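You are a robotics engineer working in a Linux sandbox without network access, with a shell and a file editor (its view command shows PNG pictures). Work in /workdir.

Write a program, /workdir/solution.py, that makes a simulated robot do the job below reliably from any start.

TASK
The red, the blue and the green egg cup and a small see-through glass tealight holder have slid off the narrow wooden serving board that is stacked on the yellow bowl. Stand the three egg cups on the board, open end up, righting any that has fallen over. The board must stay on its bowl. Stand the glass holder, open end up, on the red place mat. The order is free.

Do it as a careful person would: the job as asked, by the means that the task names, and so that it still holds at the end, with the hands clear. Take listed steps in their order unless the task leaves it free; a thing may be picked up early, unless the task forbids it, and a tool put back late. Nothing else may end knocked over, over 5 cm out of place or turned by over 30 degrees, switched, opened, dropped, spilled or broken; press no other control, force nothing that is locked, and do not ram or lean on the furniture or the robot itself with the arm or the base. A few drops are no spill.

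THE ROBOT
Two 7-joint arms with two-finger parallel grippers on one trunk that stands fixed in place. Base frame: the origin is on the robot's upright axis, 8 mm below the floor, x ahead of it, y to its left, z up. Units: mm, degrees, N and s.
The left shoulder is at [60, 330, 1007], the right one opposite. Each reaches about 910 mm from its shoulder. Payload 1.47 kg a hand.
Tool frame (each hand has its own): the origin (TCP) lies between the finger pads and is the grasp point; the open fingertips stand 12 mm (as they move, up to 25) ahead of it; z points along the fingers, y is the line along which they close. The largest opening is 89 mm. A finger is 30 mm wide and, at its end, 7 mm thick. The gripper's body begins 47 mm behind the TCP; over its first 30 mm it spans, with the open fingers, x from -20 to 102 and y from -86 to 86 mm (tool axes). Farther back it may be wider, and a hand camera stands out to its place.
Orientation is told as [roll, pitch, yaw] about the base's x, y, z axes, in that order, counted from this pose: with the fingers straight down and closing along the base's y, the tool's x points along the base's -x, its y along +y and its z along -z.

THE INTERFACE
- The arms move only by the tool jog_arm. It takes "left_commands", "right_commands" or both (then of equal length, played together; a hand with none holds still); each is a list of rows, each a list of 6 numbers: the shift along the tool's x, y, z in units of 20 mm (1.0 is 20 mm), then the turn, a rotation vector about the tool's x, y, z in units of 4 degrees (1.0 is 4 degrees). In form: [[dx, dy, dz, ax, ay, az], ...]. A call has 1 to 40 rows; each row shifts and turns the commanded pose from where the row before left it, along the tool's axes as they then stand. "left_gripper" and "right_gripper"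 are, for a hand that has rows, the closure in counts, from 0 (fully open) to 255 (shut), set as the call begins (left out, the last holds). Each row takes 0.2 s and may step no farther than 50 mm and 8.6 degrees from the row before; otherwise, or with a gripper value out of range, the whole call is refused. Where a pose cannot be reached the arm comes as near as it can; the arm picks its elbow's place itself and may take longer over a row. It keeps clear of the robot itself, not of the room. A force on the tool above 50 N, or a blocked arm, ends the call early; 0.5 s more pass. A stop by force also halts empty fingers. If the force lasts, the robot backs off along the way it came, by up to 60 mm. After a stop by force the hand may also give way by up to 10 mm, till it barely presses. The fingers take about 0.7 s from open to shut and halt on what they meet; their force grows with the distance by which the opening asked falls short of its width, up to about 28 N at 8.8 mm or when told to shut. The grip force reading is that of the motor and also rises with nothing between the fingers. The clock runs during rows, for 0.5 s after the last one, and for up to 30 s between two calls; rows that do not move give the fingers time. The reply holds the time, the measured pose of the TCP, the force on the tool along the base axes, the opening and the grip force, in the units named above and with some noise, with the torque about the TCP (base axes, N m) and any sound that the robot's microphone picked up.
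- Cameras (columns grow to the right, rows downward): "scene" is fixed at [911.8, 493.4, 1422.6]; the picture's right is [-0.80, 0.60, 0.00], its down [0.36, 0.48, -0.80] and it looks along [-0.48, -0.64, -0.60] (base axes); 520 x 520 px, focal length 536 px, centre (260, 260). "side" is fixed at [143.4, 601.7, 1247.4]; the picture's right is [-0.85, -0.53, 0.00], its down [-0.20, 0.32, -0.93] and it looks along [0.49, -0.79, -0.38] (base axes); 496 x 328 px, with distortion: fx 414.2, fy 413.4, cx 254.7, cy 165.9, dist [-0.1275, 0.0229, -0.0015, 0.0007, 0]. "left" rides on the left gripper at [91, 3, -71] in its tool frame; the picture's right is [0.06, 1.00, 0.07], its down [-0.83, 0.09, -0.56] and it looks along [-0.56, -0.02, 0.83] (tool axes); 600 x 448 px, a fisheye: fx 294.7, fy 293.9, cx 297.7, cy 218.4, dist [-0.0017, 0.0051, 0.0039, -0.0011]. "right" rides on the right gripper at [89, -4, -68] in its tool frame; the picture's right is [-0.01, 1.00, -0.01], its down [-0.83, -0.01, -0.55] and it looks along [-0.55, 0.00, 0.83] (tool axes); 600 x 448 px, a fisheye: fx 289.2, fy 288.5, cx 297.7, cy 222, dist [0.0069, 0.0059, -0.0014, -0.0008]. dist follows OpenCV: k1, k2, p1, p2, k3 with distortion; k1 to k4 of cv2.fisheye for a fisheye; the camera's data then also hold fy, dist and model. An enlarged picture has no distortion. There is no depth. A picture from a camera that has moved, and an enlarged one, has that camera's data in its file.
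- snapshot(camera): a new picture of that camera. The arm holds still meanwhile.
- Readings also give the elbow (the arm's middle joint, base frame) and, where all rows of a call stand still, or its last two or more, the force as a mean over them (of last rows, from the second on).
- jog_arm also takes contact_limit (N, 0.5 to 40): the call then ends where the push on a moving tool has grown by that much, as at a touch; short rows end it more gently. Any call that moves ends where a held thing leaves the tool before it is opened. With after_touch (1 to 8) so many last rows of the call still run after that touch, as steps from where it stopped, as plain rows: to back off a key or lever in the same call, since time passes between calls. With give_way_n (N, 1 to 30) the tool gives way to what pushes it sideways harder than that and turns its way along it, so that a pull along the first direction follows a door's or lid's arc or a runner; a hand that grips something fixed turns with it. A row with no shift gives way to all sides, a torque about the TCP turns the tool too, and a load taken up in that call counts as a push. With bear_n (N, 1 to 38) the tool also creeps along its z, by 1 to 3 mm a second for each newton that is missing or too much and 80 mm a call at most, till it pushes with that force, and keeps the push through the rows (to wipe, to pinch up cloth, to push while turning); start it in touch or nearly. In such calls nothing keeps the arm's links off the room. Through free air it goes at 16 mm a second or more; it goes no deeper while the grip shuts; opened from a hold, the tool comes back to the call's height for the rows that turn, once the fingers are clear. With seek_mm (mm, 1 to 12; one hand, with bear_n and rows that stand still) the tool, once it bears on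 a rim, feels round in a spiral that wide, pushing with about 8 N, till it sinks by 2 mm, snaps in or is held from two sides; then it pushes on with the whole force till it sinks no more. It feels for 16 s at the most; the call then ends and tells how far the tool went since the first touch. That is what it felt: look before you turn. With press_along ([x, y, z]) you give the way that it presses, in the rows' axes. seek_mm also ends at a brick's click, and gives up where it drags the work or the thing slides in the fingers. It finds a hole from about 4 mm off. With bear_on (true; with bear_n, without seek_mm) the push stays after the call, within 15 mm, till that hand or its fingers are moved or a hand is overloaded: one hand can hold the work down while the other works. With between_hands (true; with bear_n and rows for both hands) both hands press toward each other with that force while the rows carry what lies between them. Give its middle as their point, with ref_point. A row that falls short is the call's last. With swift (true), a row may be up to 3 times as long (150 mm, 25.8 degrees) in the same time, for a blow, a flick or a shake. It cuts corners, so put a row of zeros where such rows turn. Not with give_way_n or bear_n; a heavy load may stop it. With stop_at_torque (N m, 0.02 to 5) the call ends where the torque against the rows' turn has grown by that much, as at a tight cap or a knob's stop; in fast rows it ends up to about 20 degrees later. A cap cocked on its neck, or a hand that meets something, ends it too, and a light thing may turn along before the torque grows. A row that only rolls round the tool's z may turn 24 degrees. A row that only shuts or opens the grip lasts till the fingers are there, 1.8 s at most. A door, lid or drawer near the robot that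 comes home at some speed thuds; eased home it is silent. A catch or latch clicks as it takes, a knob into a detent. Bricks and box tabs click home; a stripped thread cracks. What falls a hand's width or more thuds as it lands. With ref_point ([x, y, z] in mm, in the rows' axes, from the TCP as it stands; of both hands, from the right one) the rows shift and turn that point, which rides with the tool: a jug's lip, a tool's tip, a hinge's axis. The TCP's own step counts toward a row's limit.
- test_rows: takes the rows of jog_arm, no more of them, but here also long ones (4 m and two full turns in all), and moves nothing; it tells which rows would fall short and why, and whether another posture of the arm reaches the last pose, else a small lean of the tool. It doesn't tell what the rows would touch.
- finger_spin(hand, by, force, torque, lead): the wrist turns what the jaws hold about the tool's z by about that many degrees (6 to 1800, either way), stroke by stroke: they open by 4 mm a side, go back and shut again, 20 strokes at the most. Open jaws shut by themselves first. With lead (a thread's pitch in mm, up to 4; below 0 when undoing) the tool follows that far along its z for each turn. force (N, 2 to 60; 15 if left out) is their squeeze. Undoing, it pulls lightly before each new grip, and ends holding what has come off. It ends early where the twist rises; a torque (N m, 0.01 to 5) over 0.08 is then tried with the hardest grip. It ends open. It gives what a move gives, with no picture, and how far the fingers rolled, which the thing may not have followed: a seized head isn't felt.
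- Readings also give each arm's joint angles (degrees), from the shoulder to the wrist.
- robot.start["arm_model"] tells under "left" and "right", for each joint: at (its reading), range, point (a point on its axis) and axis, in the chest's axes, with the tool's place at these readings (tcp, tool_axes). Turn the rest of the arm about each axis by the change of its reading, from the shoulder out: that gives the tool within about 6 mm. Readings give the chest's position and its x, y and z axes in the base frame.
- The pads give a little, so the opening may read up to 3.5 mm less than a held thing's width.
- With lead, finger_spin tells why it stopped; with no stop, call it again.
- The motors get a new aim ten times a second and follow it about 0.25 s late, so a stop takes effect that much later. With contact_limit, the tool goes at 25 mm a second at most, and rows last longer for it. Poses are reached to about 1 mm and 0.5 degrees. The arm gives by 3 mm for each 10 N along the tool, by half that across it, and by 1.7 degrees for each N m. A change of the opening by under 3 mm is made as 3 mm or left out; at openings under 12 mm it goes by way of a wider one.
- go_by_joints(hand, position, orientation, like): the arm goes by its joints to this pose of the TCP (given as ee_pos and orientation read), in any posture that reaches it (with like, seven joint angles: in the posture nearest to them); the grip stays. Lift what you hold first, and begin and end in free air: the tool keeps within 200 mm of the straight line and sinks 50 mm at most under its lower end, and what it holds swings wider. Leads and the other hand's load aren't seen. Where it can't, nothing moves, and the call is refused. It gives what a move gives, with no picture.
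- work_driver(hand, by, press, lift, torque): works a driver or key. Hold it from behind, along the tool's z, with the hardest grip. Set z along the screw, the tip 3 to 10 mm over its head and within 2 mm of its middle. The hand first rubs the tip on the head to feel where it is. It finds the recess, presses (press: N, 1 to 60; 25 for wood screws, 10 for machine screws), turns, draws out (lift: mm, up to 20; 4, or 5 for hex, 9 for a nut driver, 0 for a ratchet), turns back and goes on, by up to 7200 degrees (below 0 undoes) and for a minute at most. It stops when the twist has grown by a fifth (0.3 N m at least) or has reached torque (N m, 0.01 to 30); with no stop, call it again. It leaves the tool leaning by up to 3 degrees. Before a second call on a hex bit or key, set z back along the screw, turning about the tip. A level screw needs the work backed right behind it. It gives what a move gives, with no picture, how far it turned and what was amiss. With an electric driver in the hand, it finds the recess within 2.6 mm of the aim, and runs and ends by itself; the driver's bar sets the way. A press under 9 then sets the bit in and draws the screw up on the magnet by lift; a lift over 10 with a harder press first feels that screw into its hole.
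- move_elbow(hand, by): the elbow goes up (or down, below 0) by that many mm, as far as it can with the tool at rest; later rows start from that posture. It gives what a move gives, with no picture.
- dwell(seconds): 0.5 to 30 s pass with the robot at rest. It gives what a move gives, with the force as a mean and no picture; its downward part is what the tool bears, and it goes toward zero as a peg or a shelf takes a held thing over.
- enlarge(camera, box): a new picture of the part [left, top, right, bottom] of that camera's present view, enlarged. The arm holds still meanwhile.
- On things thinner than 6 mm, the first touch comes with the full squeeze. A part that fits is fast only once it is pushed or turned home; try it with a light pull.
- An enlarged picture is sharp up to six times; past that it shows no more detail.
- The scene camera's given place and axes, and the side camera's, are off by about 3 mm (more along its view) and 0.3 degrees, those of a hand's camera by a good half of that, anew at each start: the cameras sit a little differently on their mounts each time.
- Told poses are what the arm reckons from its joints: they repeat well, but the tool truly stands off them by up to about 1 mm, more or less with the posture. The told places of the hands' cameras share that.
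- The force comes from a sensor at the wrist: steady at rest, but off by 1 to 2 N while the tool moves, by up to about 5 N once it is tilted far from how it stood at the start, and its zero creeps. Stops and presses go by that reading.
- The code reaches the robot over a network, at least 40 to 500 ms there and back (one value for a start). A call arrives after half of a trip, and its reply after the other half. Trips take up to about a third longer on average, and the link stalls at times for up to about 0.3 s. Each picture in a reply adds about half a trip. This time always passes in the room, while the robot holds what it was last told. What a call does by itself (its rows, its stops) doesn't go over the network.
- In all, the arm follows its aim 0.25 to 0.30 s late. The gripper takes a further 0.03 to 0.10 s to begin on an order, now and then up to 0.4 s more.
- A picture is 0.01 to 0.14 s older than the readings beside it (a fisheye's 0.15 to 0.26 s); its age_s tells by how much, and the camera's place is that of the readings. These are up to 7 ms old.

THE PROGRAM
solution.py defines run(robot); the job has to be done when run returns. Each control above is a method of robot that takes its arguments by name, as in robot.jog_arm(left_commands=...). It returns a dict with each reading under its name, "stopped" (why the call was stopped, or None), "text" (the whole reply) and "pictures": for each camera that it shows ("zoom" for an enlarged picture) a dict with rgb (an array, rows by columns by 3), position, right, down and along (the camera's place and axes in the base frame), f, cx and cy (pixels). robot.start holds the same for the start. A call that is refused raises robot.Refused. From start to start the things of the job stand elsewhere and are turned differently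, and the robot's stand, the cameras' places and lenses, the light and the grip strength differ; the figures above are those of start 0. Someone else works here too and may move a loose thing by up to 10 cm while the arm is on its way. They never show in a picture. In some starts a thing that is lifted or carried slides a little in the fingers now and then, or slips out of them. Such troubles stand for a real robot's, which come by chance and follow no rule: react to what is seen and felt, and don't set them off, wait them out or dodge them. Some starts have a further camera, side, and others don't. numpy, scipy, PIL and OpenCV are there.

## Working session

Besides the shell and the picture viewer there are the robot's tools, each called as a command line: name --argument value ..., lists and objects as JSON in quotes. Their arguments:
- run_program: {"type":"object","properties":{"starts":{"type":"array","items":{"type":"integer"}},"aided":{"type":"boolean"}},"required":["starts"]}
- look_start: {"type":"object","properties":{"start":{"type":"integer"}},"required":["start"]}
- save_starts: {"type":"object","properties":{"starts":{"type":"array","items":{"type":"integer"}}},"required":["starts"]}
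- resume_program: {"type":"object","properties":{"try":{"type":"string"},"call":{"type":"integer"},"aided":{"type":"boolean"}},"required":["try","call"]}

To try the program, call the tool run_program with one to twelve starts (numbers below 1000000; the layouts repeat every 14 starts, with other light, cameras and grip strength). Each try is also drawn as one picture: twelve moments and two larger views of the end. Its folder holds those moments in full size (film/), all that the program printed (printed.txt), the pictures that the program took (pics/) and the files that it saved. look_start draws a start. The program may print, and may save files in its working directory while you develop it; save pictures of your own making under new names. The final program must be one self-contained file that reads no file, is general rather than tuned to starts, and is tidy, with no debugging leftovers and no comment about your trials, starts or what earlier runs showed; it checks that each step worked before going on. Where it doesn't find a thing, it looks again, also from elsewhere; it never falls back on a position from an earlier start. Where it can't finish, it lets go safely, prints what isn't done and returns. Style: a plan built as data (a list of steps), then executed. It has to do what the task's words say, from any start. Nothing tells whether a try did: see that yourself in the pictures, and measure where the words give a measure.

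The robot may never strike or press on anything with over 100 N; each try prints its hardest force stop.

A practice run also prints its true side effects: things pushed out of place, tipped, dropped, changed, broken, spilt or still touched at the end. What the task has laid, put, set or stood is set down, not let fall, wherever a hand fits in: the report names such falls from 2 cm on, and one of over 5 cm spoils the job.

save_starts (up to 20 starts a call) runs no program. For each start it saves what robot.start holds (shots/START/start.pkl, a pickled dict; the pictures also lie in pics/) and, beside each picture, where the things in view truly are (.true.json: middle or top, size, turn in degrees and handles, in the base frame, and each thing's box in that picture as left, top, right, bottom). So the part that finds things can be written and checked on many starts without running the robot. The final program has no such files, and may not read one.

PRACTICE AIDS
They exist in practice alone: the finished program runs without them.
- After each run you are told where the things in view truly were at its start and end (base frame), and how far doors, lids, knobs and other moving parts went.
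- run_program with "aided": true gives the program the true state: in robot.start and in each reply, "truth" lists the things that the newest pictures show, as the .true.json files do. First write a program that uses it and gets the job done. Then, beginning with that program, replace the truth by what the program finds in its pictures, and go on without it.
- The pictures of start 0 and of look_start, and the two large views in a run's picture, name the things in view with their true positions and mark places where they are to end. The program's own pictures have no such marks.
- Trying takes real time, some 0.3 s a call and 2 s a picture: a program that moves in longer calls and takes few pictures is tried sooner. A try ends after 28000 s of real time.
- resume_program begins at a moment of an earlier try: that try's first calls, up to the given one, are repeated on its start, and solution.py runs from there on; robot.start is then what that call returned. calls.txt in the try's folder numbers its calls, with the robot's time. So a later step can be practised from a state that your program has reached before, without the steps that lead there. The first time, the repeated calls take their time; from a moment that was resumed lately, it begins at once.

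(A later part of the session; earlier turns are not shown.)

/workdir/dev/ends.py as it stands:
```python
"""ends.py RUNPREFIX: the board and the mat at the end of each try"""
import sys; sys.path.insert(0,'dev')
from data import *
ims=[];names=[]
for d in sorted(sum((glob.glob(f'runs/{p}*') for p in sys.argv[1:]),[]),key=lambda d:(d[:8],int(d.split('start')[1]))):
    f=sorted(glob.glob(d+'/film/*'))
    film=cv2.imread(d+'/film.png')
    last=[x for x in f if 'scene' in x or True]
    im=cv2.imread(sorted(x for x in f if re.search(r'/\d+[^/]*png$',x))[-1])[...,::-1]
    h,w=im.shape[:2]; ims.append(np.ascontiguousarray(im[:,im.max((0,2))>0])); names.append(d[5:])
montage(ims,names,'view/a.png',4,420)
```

View /workdir/view/a.png

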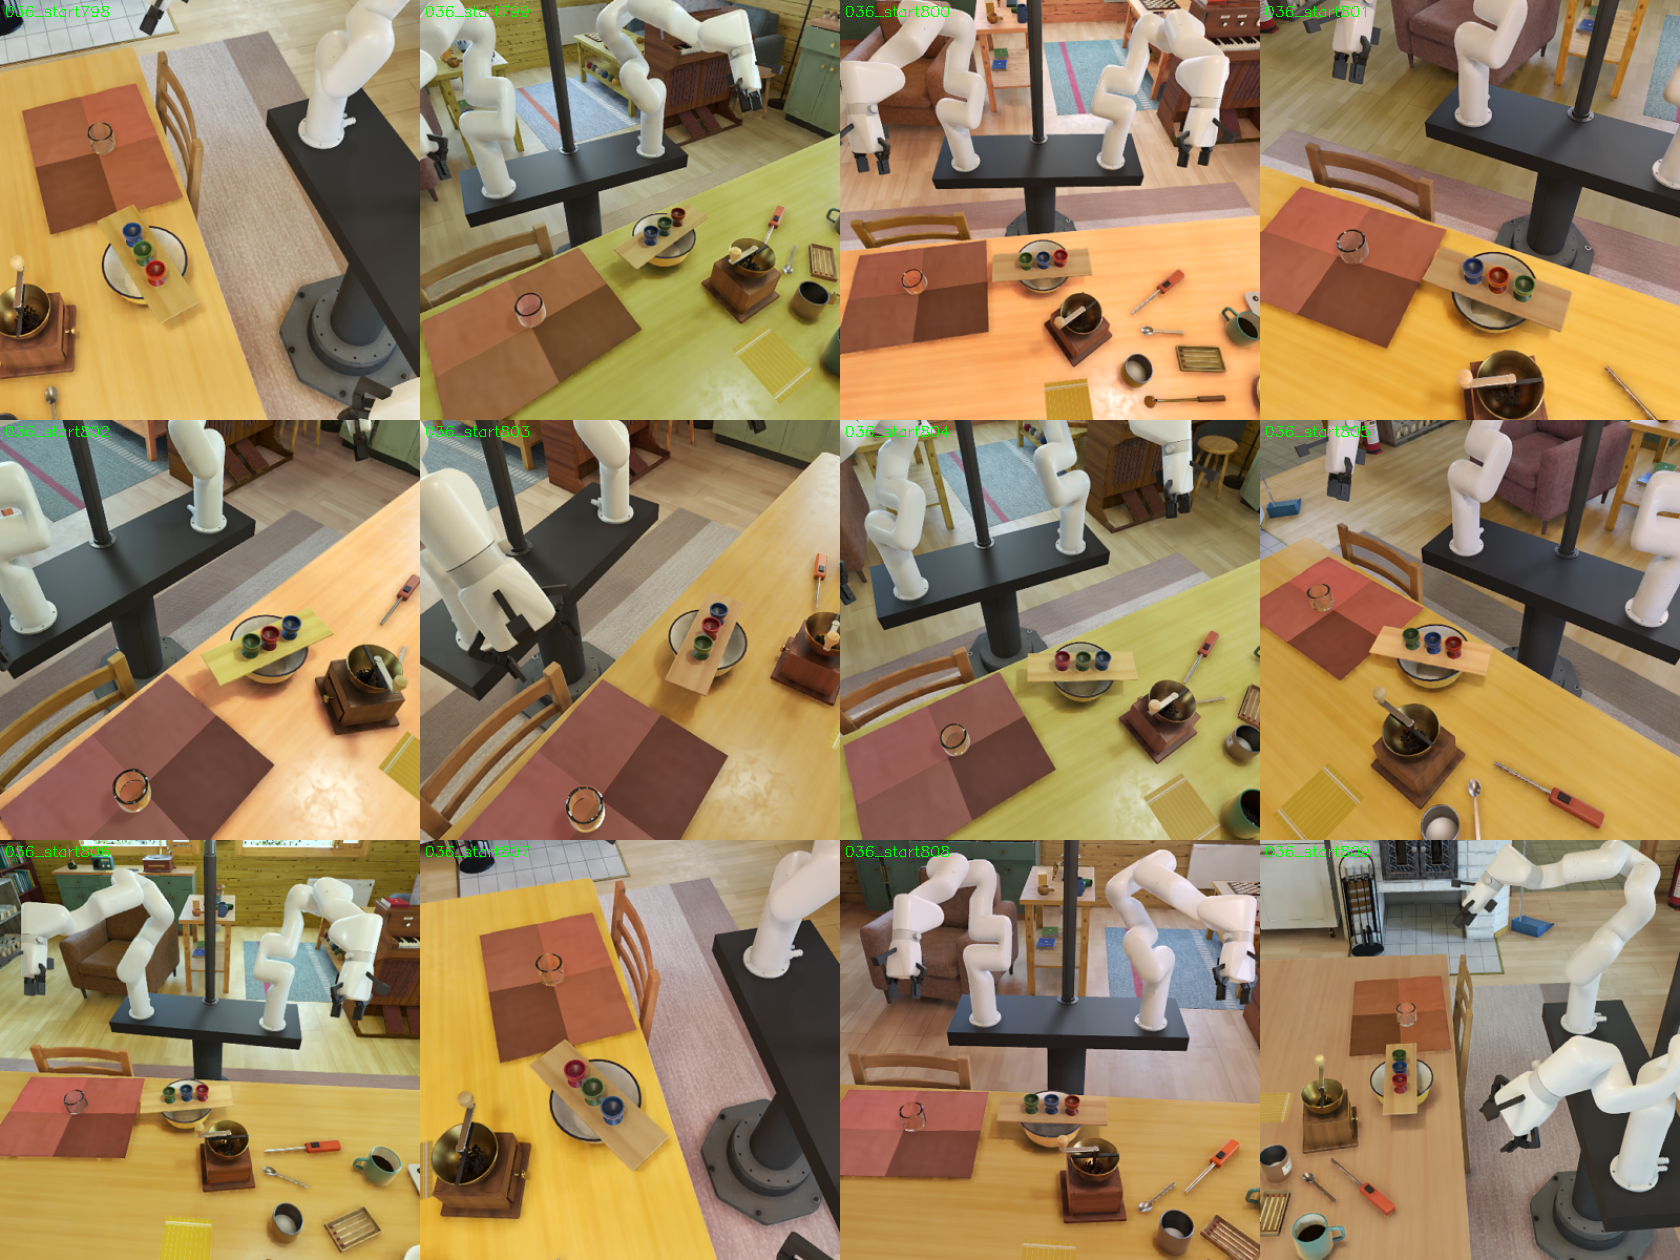

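run_program --starts '[810,811,812,813,814,815,816,817,818,819,824,825]'

```text
start 810: the program ran to its end; ended at 374 s after 151 calls; force stops 0; side effects: none; picture: runs/037_start810/film.png
truly, at the start (base frame, mm): egg cup middle [603.0, 423.0, 778.0], turned 136.0 degrees; serving board middle [601.0, -28.0, 841.0], turned -100.0 degrees; egg cup middle [484.0, 247.0, 778.0], turned 31.0 degrees; egg cup middle [618.0, 69.0, 778.0], turned 77.0 degrees; tealight holder middle [457.0, -41.0, 786.0], turned 168.0 degrees; place mat middle [624.0, -436.0, 758.0], its own corners [[447.0, -220.0, 758.0], [468.0, -667.0, 758.0], [800.0, -651.0, 758.0], [780.0, -205.0, 758.0]], 100% lying open; enamel bowl middle [596.0, -31.0, 797.0], turned -99.0 degrees
truly, at the end (base frame, mm): egg cup middle [599.0, -30.0, 865.0], turned 28.0 degrees; serving board middle [601.0, -28.0, 841.0], turned -100.0 degrees; egg cup middle [591.0, -84.0, 865.0], turned -4.0 degrees; egg cup middle [610.0, 24.0, 865.0], turned 119.0 degrees; tealight holder middle [622.0, -455.0, 787.0], turned 113.0 degrees; place mat middle [624.0, -436.0, 758.0], its own corners [[447.0, -220.0, 758.0], [468.0, -667.0, 758.0], [800.0, -651.0, 758.0], [780.0, -205.0, 758.0]], 100% lying open; lighter button middle [758.0, 371.0, 782.0], slid to -0.0 (shut 0.0, open 5.0); gas lighter middle [738.0, 339.0, 768.0], turned -121.0 degrees
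truly, parts that move: coffee mill crank turns from 0 (shut) to 360 (open) degrees: -0 at the start, -0 to -0 on the way, -0 at the end; coffee mill drawer slides from 0 (shut) to 85 (open) mm: 0 at the start, 0 to 0 on the way, 0 at the end; lighter button slides from 0 (shut) to 5 (open) mm: -0 at the start, -0 to -0 on the way, -0 at the end; kitchen scale tare button slides from 0 (shut) to 2 (open) mm: -0 at the start, -0 to -0 on the way, -0 at the end

start 811: the program ran to its end; ended at 343 s after 129 calls; force stops 0; side effects: none; picture: runs/037_start811/film.png
truly, at the start (base frame, mm): egg cup middle [659.0, 408.0, 777.0], turned -100.0 degrees; serving board middle [631.0, -40.0, 840.0], turned 77.0 degrees; egg cup middle [675.0, 182.0, 777.0], turned -96.0 degrees; egg cup middle [635.0, 158.0, 777.0], turned -88.0 degrees; tealight holder middle [516.0, -143.0, 785.0], turned -78.0 degrees; place mat middle [667.0, -424.0, 757.0], its own corners [[483.0, -215.0, 757.0], [520.0, -661.0, 757.0], [852.0, -633.0, 757.0], [815.0, -187.0, 757.0]], 100% lying open; enamel bowl middle [631.0, -36.0, 796.0], turned -97.0 degrees
truly, at the end (base frame, mm): egg cup middle [622.0, -84.0, 863.0], turned -140.0 degrees; serving board middle [631.0, -40.0, 840.0], turned 77.0 degrees; egg cup middle [634.0, -29.0, 863.0], turned 130.0 degrees; egg cup middle [645.0, 21.0, 863.0], turned -104.0 degrees; tealight holder middle [653.0, -413.0, 786.0], turned -115.0 degrees; place mat middle [667.0, -424.0, 757.0], its own corners [[483.0, -215.0, 757.0], [520.0, -661.0, 757.0], [852.0, -633.0, 757.0], [815.0, -187.0, 757.0]], 100% lying open; lighter button middle [741.0, 460.0, 781.0], slid to -0.0 (shut 0.0, open 5.0); gas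 lighter middle [739.0, 423.0, 767.0], turned -93.0 degrees
truly, parts that move: coffee mill crank turns from 0 (shut) to 360 (open) degrees: -0 at the start, -0 to -0 on the way, -0 at the end; coffee mill drawer slides from 0 (shut) to 85 (open) mm: 0 at the start, 0 to 0 on the way, 0 at the end; lighter button slides from 0 (shut) to 5 (open) mm: -0 at the start, -0 to -0 on the way, -0 at the end; kitchen scale tare button slides from 0 (shut) to 2 (open) mm: -0 at the start, -0 to -0 on the way, -0 at the end

start 812: the program ran to its end; ended at 392 s after 151 calls; force stops 0; side effects: none; picture: runs/037_start812/film.png
truly, at the start (base frame, mm): egg cup middle [666.0, 156.0, 778.0], turned 135.0 degrees; serving board middle [643.0, -43.0, 841.0], turned 101.0 degrees; egg cup middle [552.0, 132.0, 778.0], turned 146.0 degrees; egg cup middle [724.0, 39.0, 777.0], turned 51.0 degrees; tealight holder middle [536.0, -168.0, 787.0], turned -99.0 degrees; place mat middle [658.0, -461.0, 759.0], its own corners [[495.0, -235.0, 759.0], [488.0, -682.0, 759.0], [821.0, -687.0, 759.0], [828.0, -240.0, 759.0]], 100% lying open
truly, at the end (base frame, mm): egg cup middle [643.0, -42.0, 865.0], turned 149.0 degrees; serving board middle [643.0, -43.0, 841.0], turned 101.0 degrees; egg cup middle [653.0, -95.0, 865.0], turned 125.0 degrees; egg cup middle [629.0, 13.0, 865.0], turned 49.0 degrees; tealight holder middle [641.0, -474.0, 788.0], turned -138.0 degrees; place mat middle [658.0, -461.0, 759.0], its own corners [[495.0, -235.0, 759.0], [488.0, -682.0, 759.0], [821.0, -687.0, 759.0], [828.0, -240.0, 759.0]], 100% lying open
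truly, parts that move: coffee mill crank turns from 0 (shut) to 360 (open) degrees: -0 at the start, -0 to -0 on the way, -0 at the end; coffee mill drawer slides from 0 (shut) to 85 (open) mm: 0 at the start, 0 to 0 on the way, 0 at the end; lighter button slides from 0 (shut) to 5 (open) mm: -0 at the start, -0 to -0 on the way, -0 at the end

start 813: the program ran to its end; ended at 343 s after 129 calls; force stops 0; side effects: none; picture: runs/037_start813/film.png
truly, at the start (base frame, mm): egg cup middle [493.0, 187.0, 773.0], turned -122.0 degrees; serving board middle [618.0, 72.0, 836.0], turned -73.0 degrees; egg cup middle [501.0, 616.0, 773.0], turned 20.0 degrees; egg cup middle [667.0, 271.0, 772.0], turned 29.0 degrees; tealight holder middle [523.0, -92.0, 782.0], turned -84.0 degrees; place mat middle [695.0, -348.0, 753.0], its own corners [[494.0, -154.0, 754.0], [566.0, -595.0, 754.0], [895.0, -542.0, 754.0], [823.0, -101.0, 754.0]], 100% lying open; enamel bowl middle [622.0, 72.0, 793.0], turned -83.0 degrees
truly, at the end (base frame, mm): egg cup middle [618.0, 74.0, 860.0], turned 170.0 degrees; serving board middle [618.0, 72.0, 836.0], turned -73.0 degrees; egg cup middle [635.0, 22.0, 860.0], turned -38.0 degrees; egg cup middle [602.0, 127.0, 860.0], turned -111.0 degrees; tealight holder middle [674.0, -347.0, 783.0], turned -112.0 degrees; place mat middle [695.0, -348.0, 753.0], its own corners [[494.0, -154.0, 754.0], [566.0, -595.0, 754.0], [895.0, -542.0, 754.0], [823.0, -101.0, 754.0]], 100% lying open; lighter button middle [671.0, 474.0, 778.0], slid to -0.0 (shut 0.0, open 5.0); gas lighter middle [690.0, 442.0, 764.0], turned -58.0 degrees
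truly, parts that move: coffee mill crank turns from 0 (shut) to 360 (open) degrees: -0 at the start, -0 to -0 on the way, -0 at the end; coffee mill drawer slides from 0 (shut) to 85 (open) mm: 0 at the start, 0 to 0 on the way, 0 at the end; lighter button slides from 0 (shut) to 5 (open) mm: -0 at the start, -0 to -0 on the way, -0 at the end; kitchen scale tare button slides from 0 (shut) to 2 (open) mm: -0 at the start, -0 to -0 on the way, -0 at the end

start 814: the program ran to its end; ended at 315 s after 129 calls; force stops 0; side effects: none; picture: runs/037_start814/film.png
truly, at the start (base frame, mm): egg cup middle [486.0, 148.0, 762.0], turned 68.0 degrees; serving board middle [635.0, 13.0, 824.0], turned -87.0 degrees; egg cup middle [449.0, 538.0, 762.0], turned 127.0 degrees; egg cup middle [667.0, 233.0, 761.0], turned 104.0 degrees; tealight holder middle [518.0, -132.0, 769.0], turned -87.0 degrees; place mat middle [679.0, -394.0, 741.0], its own corners [[486.0, -192.0, 741.0], [541.0, -636.0, 741.0], [872.0, -595.0, 741.0], [816.0, -151.0, 741.0]], 100% lying open; enamel bowl middle [630.0, 17.0, 781.0], turned -87.0 degrees
truly, at the end (base frame, mm): egg cup middle [639.0, -39.0, 849.0], turned 60.0 degrees; serving board middle [635.0, 13.0, 824.0], turned -87.0 degrees; egg cup middle [637.0, 15.0, 849.0], turned 90.0 degrees; egg cup middle [629.0, 72.0, 849.0], turned -169.0 degrees; tealight holder middle [662.0, -401.0, 770.0], turned -113.0 degrees; place mat middle [679.0, -394.0, 741.0], its own corners [[486.0, -192.0, 741.0], [541.0, -636.0, 741.0], [872.0, -595.0, 741.0], [816.0, -151.0, 741.0]], 100% lying open; lighter button middle [684.0, 420.0, 766.0], slid to -0.0 (shut 0.0, open 5.0); gas lighter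 middle [705.0, 389.0, 751.0], turned -55.0 degrees
truly, parts that move: coffee mill crank turns from 0 (shut) to 360 (open) degrees: -0 at the start, -0 to -0 on the way, -0 at the end; coffee mill drawer slides from 0 (shut) to 85 (open) mm: 0 at the start, 0 to 0 on the way, 0 at the end; lighter button slides from 0 (shut) to 5 (open) mm: -0 at the start, -0 to -0 on the way, -0 at the end; kitchen scale tare button slides from 0 (shut) to 2 (open) mm: -0 at the start, -0 to -0 on the way, -0 at the end

start 815: the program ran to its end; ended at 687 s after 259 calls; force stops 0; side effects: none; picture: runs/037_start815/film.png
truly, at the start (base frame, mm): egg cup middle [733.0, 221.0, 773.0], turned 47.0 degrees; serving board middle [685.0, 17.0, 836.0], turned -87.0 degrees; egg cup middle [655.0, 221.0, 773.0], turned -169.0 degrees; egg cup middle [694.0, 205.0, 773.0], turned -87.0 degrees; tealight holder middle [564.0, -108.0, 781.0], turned 93.0 degrees; place mat middle [733.0, -384.0, 753.0], its own corners [[546.0, -177.0, 753.0], [589.0, -622.0, 753.0], [920.0, -590.0, 753.0], [878.0, -145.0, 753.0]], 100% lying open
truly, at the end (base frame, mm): egg cup middle [681.0, 70.0, 860.0], turned 26.0 degrees; serving board middle [685.0, 17.0, 836.0], turned -87.0 degrees; egg cup middle [681.0, -31.0, 860.0], turned 162.0 degrees; egg cup middle [683.0, 19.0, 860.0], turned 161.0 degrees; tealight holder middle [708.0, -354.0, 782.0], turned 60.0 degrees; place mat middle [733.0, -384.0, 753.0], its own corners [[546.0, -177.0, 753.0], [589.0, -622.0, 753.0], [920.0, -590.0, 753.0], [878.0, -145.0, 753.0]], 100% lying open
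truly, parts that move: coffee mill crank turns from 0 (shut) to 360 (open) degrees: -0 at the start, -0 to -0 on the way, -0 at the end; coffee mill drawer slides from 0 (shut) to 85 (open) mm: 0 at the start, 0 to 0 on the way, 0 at the end; lighter button slides from 0 (shut) to 5 (open) mm: -0 at the start, -0 to -0 on the way, -0 at the end; kitchen scale tare button slides from 0 (shut) to 2 (open) mm: -0 at the start, -0 to -0 on the way, -0 at the end
Setback: the right arm finds no clear way.

start 816: the program ran to its end; ended at 312 s after 129 calls; force stops 0; side effects: none; picture: runs/037_start816/film.png
truly, at the start (base frame, mm): egg cup middle [473.0, 64.0, 778.0], turned 79.0 degrees; serving board middle [611.0, 24.0, 840.0], turned -104.0 degrees; egg cup middle [698.0, 198.0, 778.0], turned -65.0 degrees; egg cup middle [674.0, 324.0, 776.0], turned -48.0 degrees; tealight holder middle [503.0, -118.0, 785.0], turned -77.0 degrees; place mat middle [652.0, -388.0, 757.0], its own corners [[469.0, -177.0, 757.0], [502.0, -623.0, 757.0], [834.0, -598.0, 757.0], [802.0, -153.0, 757.0]], 100% lying open; enamel bowl middle [610.0, 26.0, 797.0], turned -88.0 degrees
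truly, at the end (base frame, mm): egg cup middle [600.0, -27.0, 864.0], turned 86.0 degrees; serving board middle [611.0, 24.0, 840.0], turned -104.0 degrees; egg cup middle [611.0, 28.0, 864.0], turned -82.0 degrees; egg cup middle [622.0, 72.0, 864.0], turned 22.0 degrees; tealight holder middle [653.0, -402.0, 786.0], turned -131.0 degrees; place mat middle [652.0, -388.0, 757.0], its own corners [[469.0, -177.0, 757.0], [502.0, -623.0, 757.0], [834.0, -598.0, 757.0], [802.0, -153.0, 757.0]], 100% lying open; lighter button middle [716.0, 502.0, 781.0], slid to -0.0 (shut 0.0, open 5.0); gas lighter middle [721.0, 465.0, 767.0], turned -83.0 degrees
truly, parts that move: coffee mill crank turns from 0 (shut) to 360 (open) degrees: -0 at the start, -0 to -0 on the way, -0 at the end; coffee mill drawer slides from 0 (shut) to 85 (open) mm: 0 at the start, 0 to 0 on the way, 0 at the end; lighter button slides from 0 (shut) to 5 (open) mm: -0 at the start, -0 to -0 on the way, -0 at the end; kitchen scale tare button slides from 0 (shut) to 2 (open) mm: -0 at the start, -0 to -0 on the way, -0 at the end

start 817: the program ran to its end; ended at 353 s after 158 calls; force stops 0; side effects: none; picture: runs/037_start817/film.png
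truly, at the start (base frame, mm): egg cup middle [528.0, 133.0, 775.0], turned -55.0 degrees; serving board middle [602.0, -106.0, 838.0], turned 96.0 degrees; egg cup middle [595.0, 226.0, 775.0], turned -40.0 degrees; egg cup middle [658.0, 273.0, 775.0], turned -174.0 degrees; tealight holder middle [472.0, -225.0, 783.0], turned -107.0 degrees; place mat middle [575.0, -521.0, 755.0], its own corners [[423.0, -287.0, 755.0], [394.0, -733.0, 755.0], [727.0, -754.0, 755.0], [755.0, -308.0, 755.0]], 100% lying open
truly, at the end (base frame, mm): egg cup middle [606.0, -156.0, 861.0], turned -61.0 degrees; serving board middle [602.0, -106.0, 838.0], turned 96.0 degrees; egg cup middle [595.0, -46.0, 861.0], turned -91.0 degrees; egg cup middle [601.0, -104.0, 861.0], turned 89.0 degrees; tealight holder middle [575.0, -565.0, 784.0], turned -157.0 degrees; place mat middle [575.0, -521.0, 755.0], its own corners [[423.0, -287.0, 755.0], [394.0, -733.0, 755.0], [727.0, -754.0, 755.0], [755.0, -308.0, 755.0]], 100% lying open; lighter button middle [763.0, 363.0, 779.0], slid to -0.0 (shut 0.0, open 5.0); gas lighter middle [770.0, 327.0, 765.0], turned -79.0 degrees
truly, parts that move: coffee mill crank turns from 0 (shut) to 360 (open) degrees: -0 at the start, -0 to -0 on the way, -0 at the end; coffee mill drawer slides from 0 (shut) to 85 (open) mm: 0 at the start, 0 to 0 on the way, 0 at the end; lighter button slides from 0 (shut) to 5 (open) mm: -0 at the start, -0 to -0 on the way, -0 at the end; kitchen scale tare button slides from 0 (shut) to 2 (open) mm: -0 at the start, -0 to -0 on the way, -0 at the end
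Setback: the blue one is not where it was expected.

start 818: the program ran to its end; ended at 346 s after 129 calls; force stops 0; side effects: none; picture: runs/037_start818/film.png
truly, at the start (base frame, mm): egg cup middle [528.0, 309.0, 762.0], turned -102.0 degrees; serving board middle [668.0, 63.0, 825.0], turned 68.0 degrees; egg cup middle [687.0, 428.0, 762.0], turned -67.0 degrees; egg cup middle [656.0, 408.0, 769.0], turned -121.0 degrees; tealight holder middle [573.0, -78.0, 770.0], turned -86.0 degrees; place mat middle [733.0, -347.0, 742.0], its own corners [[541.0, -145.0, 742.0], [595.0, -589.0, 742.0], [925.0, -549.0, 742.0], [872.0, -105.0, 742.0]], 100% lying open; enamel bowl middle [672.0, 65.0, 781.0], turned -86.0 degrees
truly, at the end (base frame, mm): egg cup middle [670.0, 64.0, 848.0], turned -51.0 degrees; serving board middle [668.0, 63.0, 825.0], turned 68.0 degrees; egg cup middle [690.0, 116.0, 848.0], turned -59.0 degrees; egg cup middle [647.0, 16.0, 848.0], turned -165.0 degrees; tealight holder middle [714.0, -347.0, 771.0], turned -167.0 degrees; place mat middle [733.0, -347.0, 742.0], its own corners [[541.0, -145.0, 742.0], [595.0, -589.0, 742.0], [925.0, -549.0, 742.0], [872.0, -105.0, 742.0]], 100% lying open; lighter button middle [726.0, 481.0, 766.0], slid to -0.0 (shut 0.0, open 5.0); gas lighter middle [744.0, 448.0, 752.0], turned -61.0 degrees
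truly, parts that move: coffee mill crank turns from 0 (shut) to 360 (open) degrees: -0 at the start, -0 to -0 on the way, -0 at the end; coffee mill drawer slides from 0 (shut) to 85 (open) mm: 0 at the start, 0 to 0 on the way, 0 at the end; lighter button slides from 0 (shut) to 5 (open) mm: -0 at the start, -0 to -0 on the way, -0 at the end

start 819: the program ran to its end; ended at 360 s after 162 calls; force stops 0; side effects: none; picture: runs/037_start819/film.png
truly, at the start (base frame, mm): egg cup middle [697.0, 137.0, 774.0], turned 49.0 degrees; serving board middle [593.0, -92.0, 837.0], turned -72.0 degrees; egg cup middle [664.0, 283.0, 774.0], turned -2.0 degrees; egg cup middle [630.0, 94.0, 774.0], turned -96.0 degrees; tealight holder middle [467.0, -182.0, 783.0], turned -87.0 degrees; place mat middle [574.0, -486.0, 755.0], its own corners [[423.0, -252.0, 755.0], [393.0, -698.0, 755.0], [726.0, -721.0, 755.0], [755.0, -275.0, 755.0]], 100% lying open; enamel bowl middle [592.0, -86.0, 794.0], turned -104.0 degrees; coffee mill crank middle [811.0, -22.0, 938.0], turned to -0.0 degrees (shut 0.0, open 360.0)
truly, at the end (base frame, mm): egg cup middle [607.0, -140.0, 861.0], turned 26.0 degrees; serving board middle [593.0, -92.0, 837.0], turned -72.0 degrees; egg cup middle [592.0, -89.0, 861.0], turned -70.0 degrees; egg cup middle [575.0, -34.0, 861.0], turned -170.0 degrees; tealight holder middle [576.0, -521.0, 784.0], turned -123.0 degrees; place mat middle [574.0, -486.0, 755.0], its own corners [[423.0, -252.0, 755.0], [393.0, -698.0, 755.0], [726.0, -721.0, 755.0], [755.0, -275.0, 755.0]], 100% lying open; lighter button middle [728.0, 333.0, 779.0], slid to -0.0 (shut 0.0, open 5.0); gas lighter middle [730.0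, 296.0, 765.0], turned -88.0 degrees
truly, parts that move: coffee mill crank turns from 0 (shut) to 360 (open) degrees: -0 at the start, -0 to -0 on the way, -0 at the end; coffee mill drawer slides from 0 (shut) to 85 (open) mm: 0 at the start, 0 to 0 on the way, 0 at the end; lighter button slides from 0 (shut) to 5 (open) mm: -0 at the start, -0 to -0 on the way, -0 at the end; kitchen scale tare button slides from 0 (shut) to 2 (open) mm: -0 at the start, -0 to -0 on the way, -0 at the end
Setback: the right arm stopped in row 13 (right hand): the held thing left the tool.

start 824: the program ran to its end; ended at 367 s after 150 calls; force stops 0; side effects: none; picture: runs/037_start824/film.png
truly, at the start (base frame, mm): egg cup middle [603.0, 423.0, 778.0], turned 136.0 degrees; serving board middle [601.0, -28.0, 841.0], turned -100.0 degrees; egg cup middle [484.0, 247.0, 778.0], turned 31.0 degrees; egg cup middle [618.0, 69.0, 778.0], turned 77.0 degrees; tealight holder middle [457.0, -41.0, 786.0], turned 168.0 degrees; place mat middle [624.0, -436.0, 758.0], its own corners [[447.0, -220.0, 758.0], [468.0, -667.0, 758.0], [800.0, -651.0, 758.0], [780.0, -205.0, 758.0]], 100% lying open; enamel bowl middle [596.0, -31.0, 797.0], turned -99.0 degrees
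truly, at the end (base frame, mm): egg cup middle [600.0, -31.0, 865.0], turned 28.0 degrees; serving board middle [601.0, -28.0, 841.0], turned -100.0 degrees; egg cup middle [591.0, -87.0, 865.0], turned 0.0 degrees; egg cup middle [611.0, 16.0, 865.0], turned 129.0 degrees; tealight holder middle [624.0, -449.0, 787.0], turned 118.0 degrees; place mat middle [624.0, -436.0, 758.0], its own corners [[447.0, -220.0, 758.0], [468.0, -667.0, 758.0], [800.0, -651.0, 758.0], [780.0, -205.0, 758.0]], 100% lying open; lighter button middle [758.0, 371.0, 782.0], slid to -0.0 (shut 0.0, open 5.0)
truly, parts that move: coffee mill crank turns from 0 (shut) to 360 (open) degrees: -0 at the start, -0 to -0 on the way, -0 at the end; coffee mill drawer slides from 0 (shut) to 85 (open) mm: 0 at the start, 0 to 0 on the way, 0 at the end; lighter button slides from 0 (shut) to 5 (open) mm: -0 at the start, -0 to -0 on the way, -0 at the end; kitchen scale tare button slides from 0 (shut) to 2 (open) mm: -0 at the start, -0 to -0 on the way, -0 at the end

start 825: the program ran to its end; ended at 327 s after 129 calls; force stops 0; side effects: none; picture: runs/037_start825/film.png
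truly, at the start (base frame, mm): egg cup middle [659.0, 408.0, 777.0], turned -100.0 degrees; serving board middle [631.0, -40.0, 840.0], turned 77.0 degrees; egg cup middle [675.0, 182.0, 777.0], turned -96.0 degrees; egg cup middle [635.0, 158.0, 777.0], turned -88.0 degrees; tealight holder middle [516.0, -143.0, 785.0], turned -78.0 degrees; place mat middle [667.0, -424.0, 757.0], its own corners [[483.0, -215.0, 757.0], [520.0, -661.0, 757.0], [852.0, -633.0, 757.0], [815.0, -188.0, 757.0]], 100% lying open; enamel bowl middle [631.0, -36.0, 796.0], turned -97.0 degrees
truly, at the end (base frame, mm): egg cup middle [622.0, -90.0, 863.0], turned -140.0 degrees; serving board middle [631.0, -40.0, 840.0], turned 77.0 degrees; egg cup middle [634.0, -36.0, 863.0], turned 132.0 degrees; egg cup middle [644.0, 14.0, 863.0], turned -105.0 degrees; tealight holder middle [646.0, -448.0, 786.0], turned -115.0 degrees; place mat middle [667.0, -424.0, 757.0], its own corners [[483.0, -215.0, 757.0], [520.0, -661.0, 757.0], [852.0, -633.0, 757.0], [815.0, -188.0, 757.0]], 100% lying open; lighter button middle [741.0, 460.0, 781.0], slid to -0.0 (shut 0.0, open 5.0); gas lighter middle [739.0, 422.0, 767.0], turned -93.0 degrees
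truly, parts that move: coffee mill crank turns from 0 (shut) to 360 (open) degrees: -0 at the start, -0 to -0 on the way, -0 at the end; coffee mill drawer slides from 0 (shut) to 85 (open) mm: 0 at the start, 0 to 0 on the way, 0 at the end; lighter button slides from 0 (shut) to 5 (open) mm: -0 at the start, -0 to -0 on the way, -0 at the end; kitchen scale tare button slides from 0 (shut) to 2 (open) mm: -0 at the start, -0 to -0 on the way, -0 at the end
```

```bash
cd /workdir && python3 dev/ends.py 037; for s in 815 817 819; do echo "== $s"; cat runs/037_start$s/printed.txt; done; grep -n -i "left the tool\|thud\|sound" runs/037_start819/calls.txt | cut -c1-400 | head; ls runs/037_start819
```

```text
== 815
Setback: the right arm finds no clear way.
== 817
Setback: the blue one is not where it was expected.
== 819
Setback: the right arm stopped in row 13 (right hand): the held thing left the tool.
calls.txt
film
film.png
pics
printed.txt
solution.py
```

View /workdir/view/a.png

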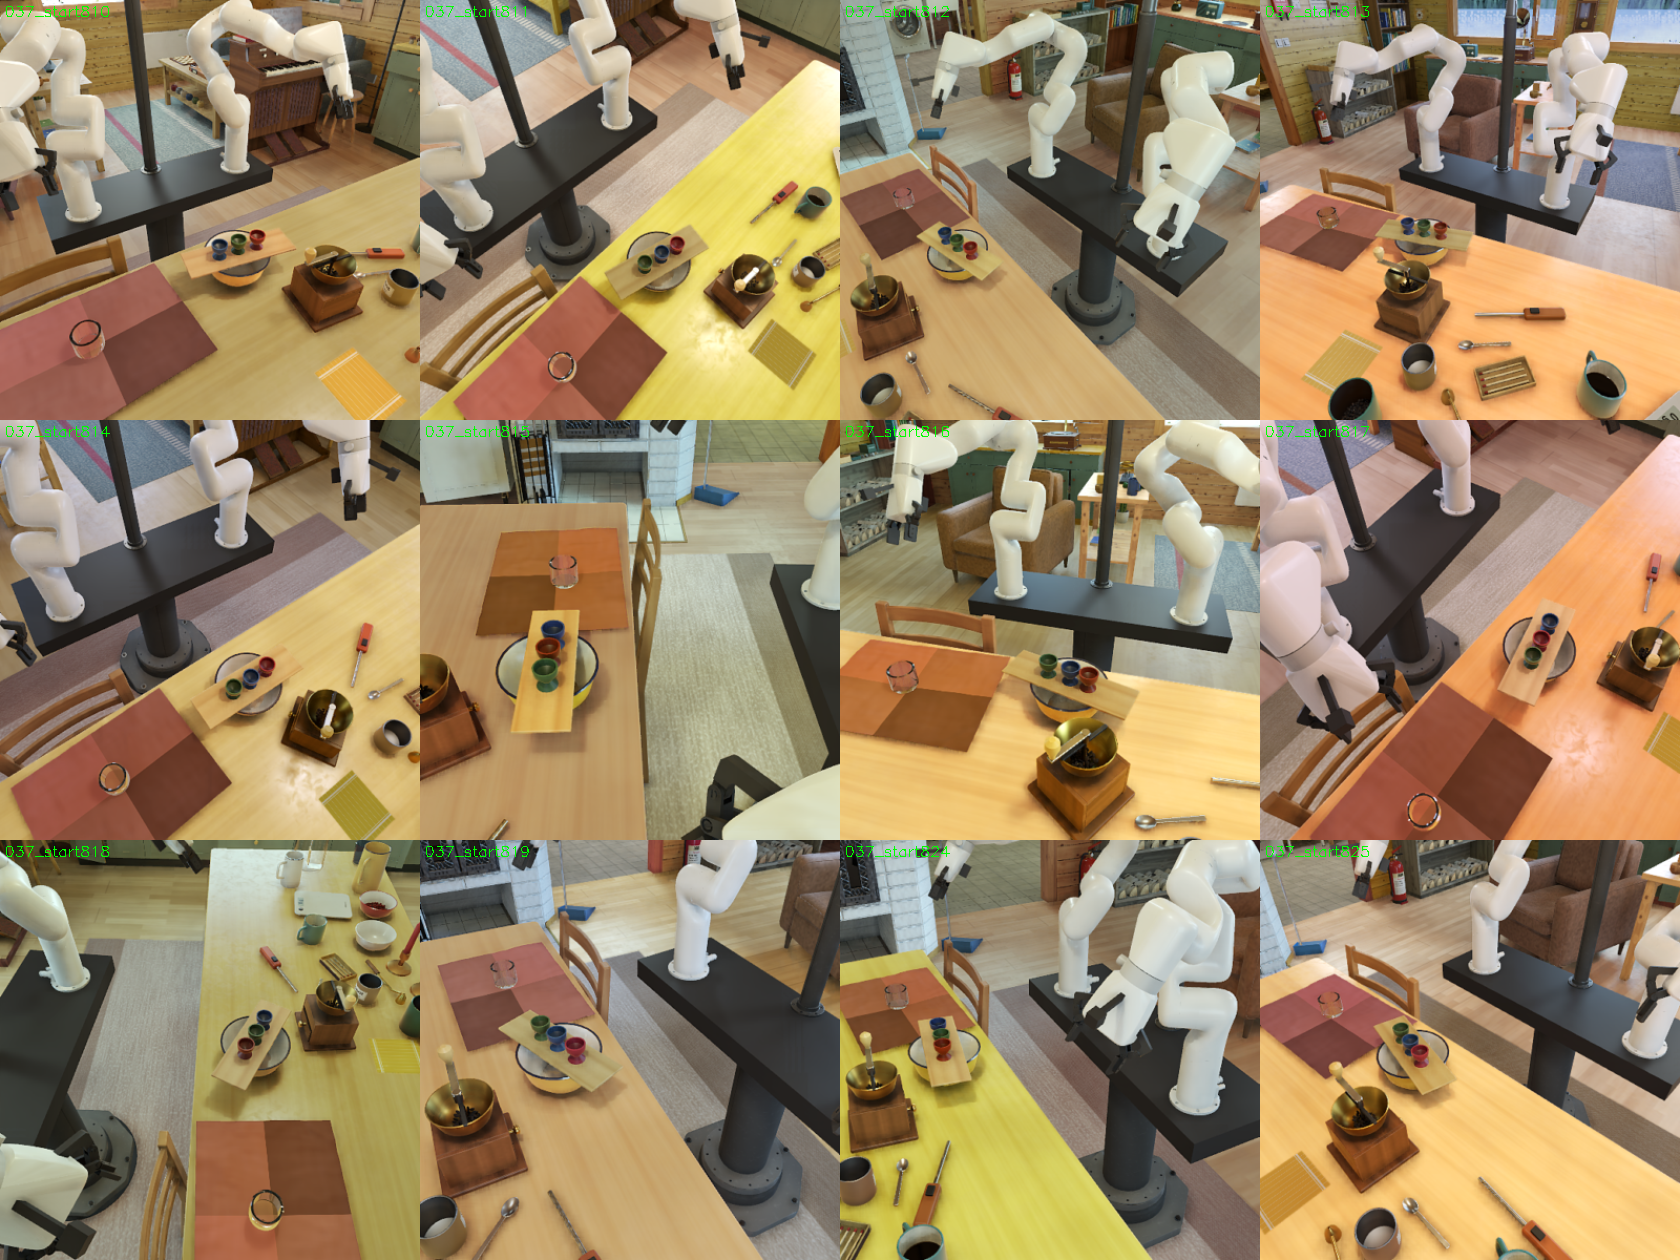

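View /workdir/runs/037_start819/film.png

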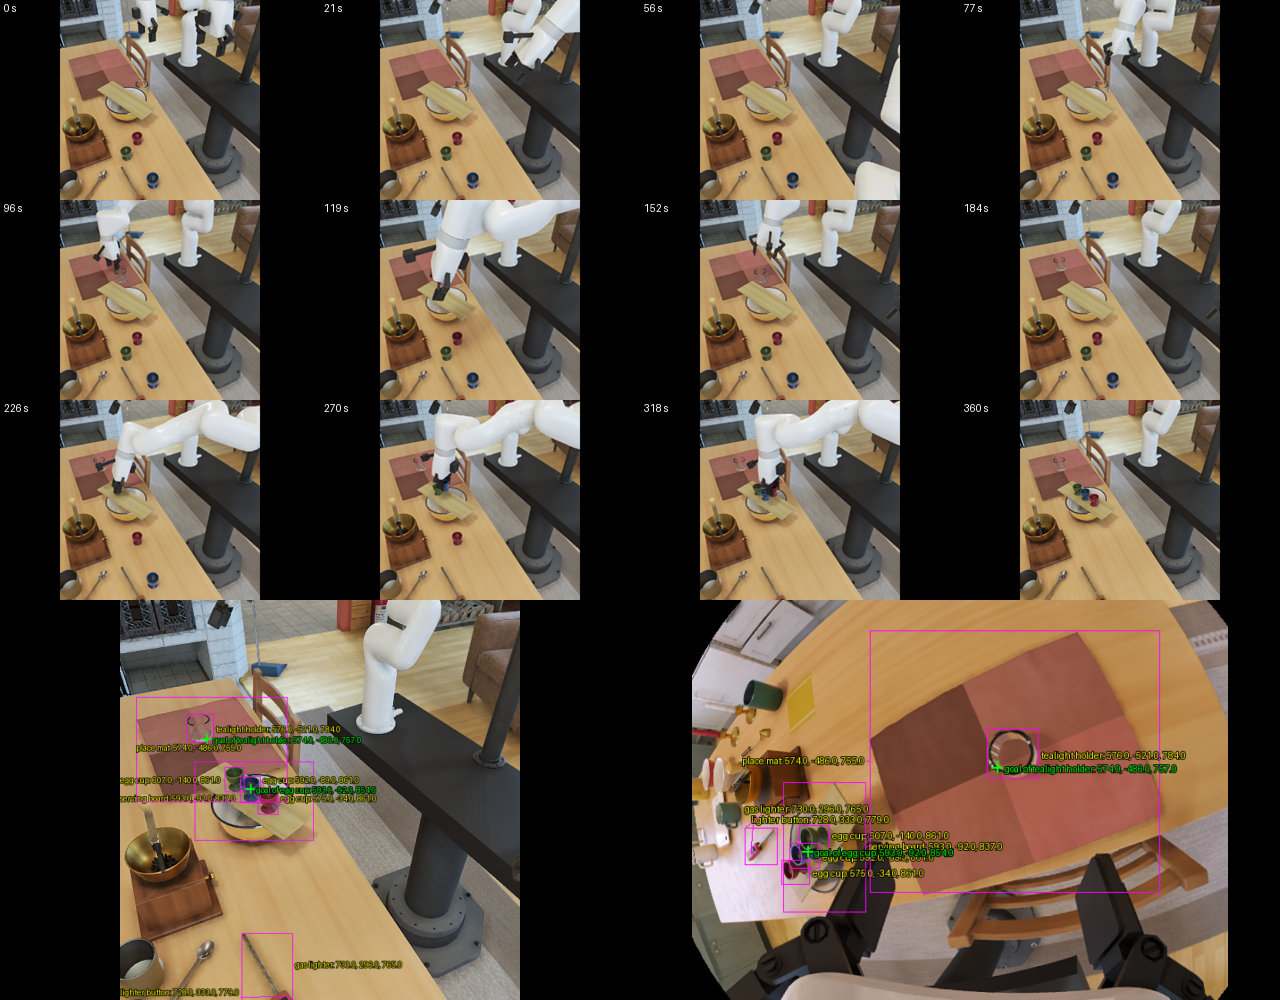

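View /workdir/runs/037_start815/film.png

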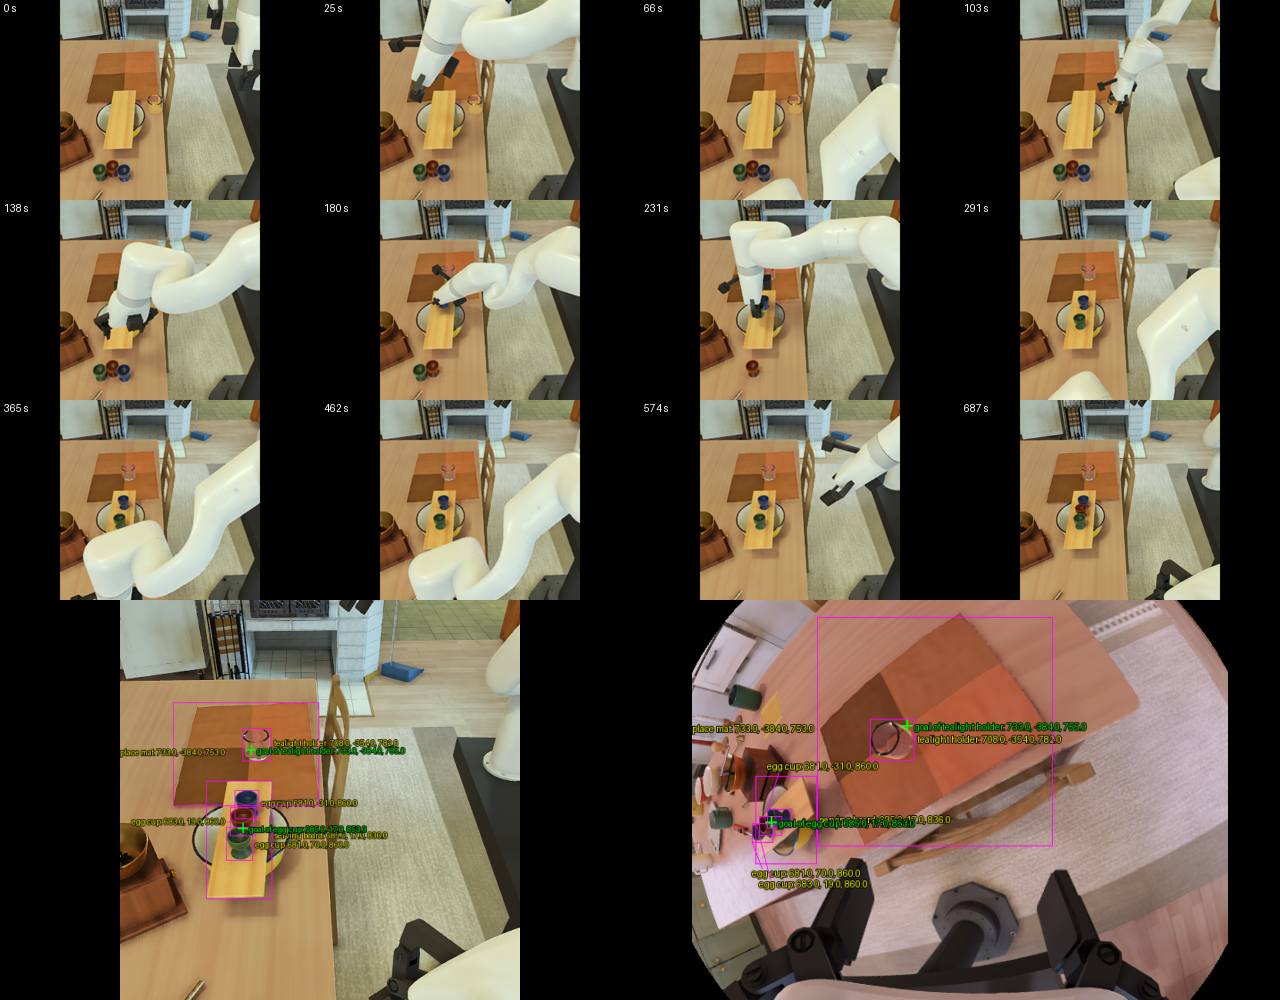

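```bash
cd /workdir && sed -n 100,260p runs/037_start815/calls.txt | cut -c1-170; ls runs/037_start815/pics | wc -l; ls dev src
```

```text
100 282.0 s jog_arm
101 284.2 s jog_arm
102 284.4 s enlarge
103 286.9 s test_rows
104 291.5 s jog_arm
105 291.7 s enlarge
106 298.9 s jog_arm
107 304.2 s jog_arm
108 305.9 s jog_arm
109 308.7 s jog_arm
110 308.9 s enlarge
111 313.0 s test_rows
112 314.8 s jog_arm
113 315.0 s enlarge
114 315.6 s test_rows
115 319.4 s jog_arm
116 319.6 s enlarge
117 325.7 s test_rows
118 327.6 s jog_arm
119 327.9 s enlarge
120 334.4 s jog_arm
121 336.1 s jog_arm
122 338.3 s jog_arm
123 338.5 s enlarge
124 341.0 s test_rows
125 343.6 s jog_arm
126 343.8 s enlarge
127 350.7 s jog_arm
128 356.7 s jog_arm
129 358.4 s jog_arm
130 361.2 s jog_arm
131 361.4 s enlarge
132 365.4 s test_rows
133 367.3 s jog_arm
134 367.5 s enlarge
135 368.1 s test_rows
136 371.7 s jog_arm
137 371.9 s enlarge
138 379.0 s test_rows
139 382.0 s jog_arm
140 382.2 s enlarge
141 388.8 s jog_arm
142 390.8 s jog_arm
143 393.1 s jog_arm
144 393.3 s enlarge
145 395.7 s test_rows
146 398.3 s jog_arm
147 398.5 s enlarge
148 406.1 s jog_arm
149 411.7 s jog_arm
150 413.7 s jog_arm
151 416.6 s jog_arm
152 416.9 s enlarge
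153 420.8 s test_rows
154 422.7 s jog_arm
155 422.9 s enlarge
156 423.6 s test_rows
157 427.3 s jog_arm
158 427.5 s enlarge
159 434.6 s test_rows
160 437.4 s jog_arm
161 437.6 s enlarge
162 444.2 s jog_arm
163 446.2 s jog_arm
164 448.4 s jog_arm
165 448.6 s enlarge
166 451.7 s test_rows
167 454.2 s jog_arm
168 454.4 s enlarge
169 462.3 s jog_arm
170 468.2 s jog_arm
171 469.9 s jog_arm
172 472.7 s jog_arm
173 472.9 s enlarge
174 476.6 s test_rows
175 478.6 s jog_arm
176 478.8 s enlarge
177 479.4 s test_rows
178 482.9 s jog_arm
179 483.2 s enlarge
180 490.2 s test_rows
181 493.1 s jog_arm
182 493.4 s enlarge
183 499.6 s jog_arm
184 501.3 s jog_arm
185 503.5 s jog_arm
186 503.7 s enlarge
187 507.2 s test_rows
188 509.7 s jog_arm
189 509.9 s enlarge
190 516.8 s jog_arm
191 522.1 s jog_arm
192 523.8 s jog_arm
193 526.6 s jog_arm
194 526.8 s enlarge
195 532.9 s jog_arm
196 533.3 s test_rows
197 538.9 s jog_arm
198 539.1 s enlarge
199 539.7 s test_rows
200 544.5 s jog_arm
201 544.7 s enlarge
202 554.7 s jog_arm
203 558.6 s go_by_joints
204 561.6 s jog_arm
205 561.8 s snapshot
206 564.3 s jog_arm
207 564.5 s snapshot
208 567.3 s jog_arm
209 567.5 s snapshot
210 570.2 s jog_arm
211 570.5 s snapshot
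212 573.6 s jog_arm
213 573.8 s snapshot
214 576.3 s jog_arm
215 576.6 s snapshot
216 579.3 s jog_arm
217 579.5 s snapshot
218 582.3 s jog_arm
219 582.5 s snapshot
220 601.9 s test_rows
221 604.5 s jog_arm
222 604.7 s enlarge
223 605.2 s test_rows
224 609.0 s jog_arm
225 609.2 s enlarge
226 613.3 s test_rows
227 616.1 s jog_arm
228 616.3 s enlarge
229 622.7 s jog_arm
230 624.7 s jog_arm
231 627.0 s jog_arm
232 627.2 s enlarge
233 630.6 s test_rows
234 637.9 s jog_arm
235 638.1 s enlarge
236 640.3 s snapshot
237 640.7 s enlarge
238 646.7 s jog_arm
239 653.0 s jog_arm
240 654.7 s jog_arm
241 657.5 s jog_arm
242 657.7 s enlarge
243 663.1 s jog_arm
244 665.6 s jog_arm
245 665.9 s snapshot
246 668.5 s jog_arm
247 668.7 s snapshot
248 671.4 s jog_arm
249 671.6 s snapshot
250 674.3 s jog_arm
251 674.5 s snapshot
252 677.5 s jog_arm
253 677.7 s snapshot
254 680.2 s jog_arm
255 680.4 s snapshot
256 683.1 s jog_arm
257 683.4 s snapshot
258 686.1 s jog_arm
259 686.3 s snapshot
172
dev:
base.py
build.sh
carry_map.py
collect.py
colour_stats.py
data.py
debug.py
ends.py
eval_board.py
eval_carry.py
eval_close.py
eval_cups.py
eval_deep.py
eval_glass.py
eval_glass_close.py
eval_insp.py
eval_like.py
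eval_nudge.py
eval_plan.py
eval_plan2.py
eval_rank.py
eval_scene.py
extremes.py
glass_lab.py
glazes.py
inspections.py
log.sh
mats.py
mats2.py
mont.py
monte.py
moves.py
pics.py
poses.py
show.py
show_load.py
slides.py
sub.py
sum_close.py
surveys.py

src:
10_geometry.py
20_view.py
30_scene.py
40_find.py
42_table.py
44_cups.py
50_arm.py
60_plan.py
70_job.py
```

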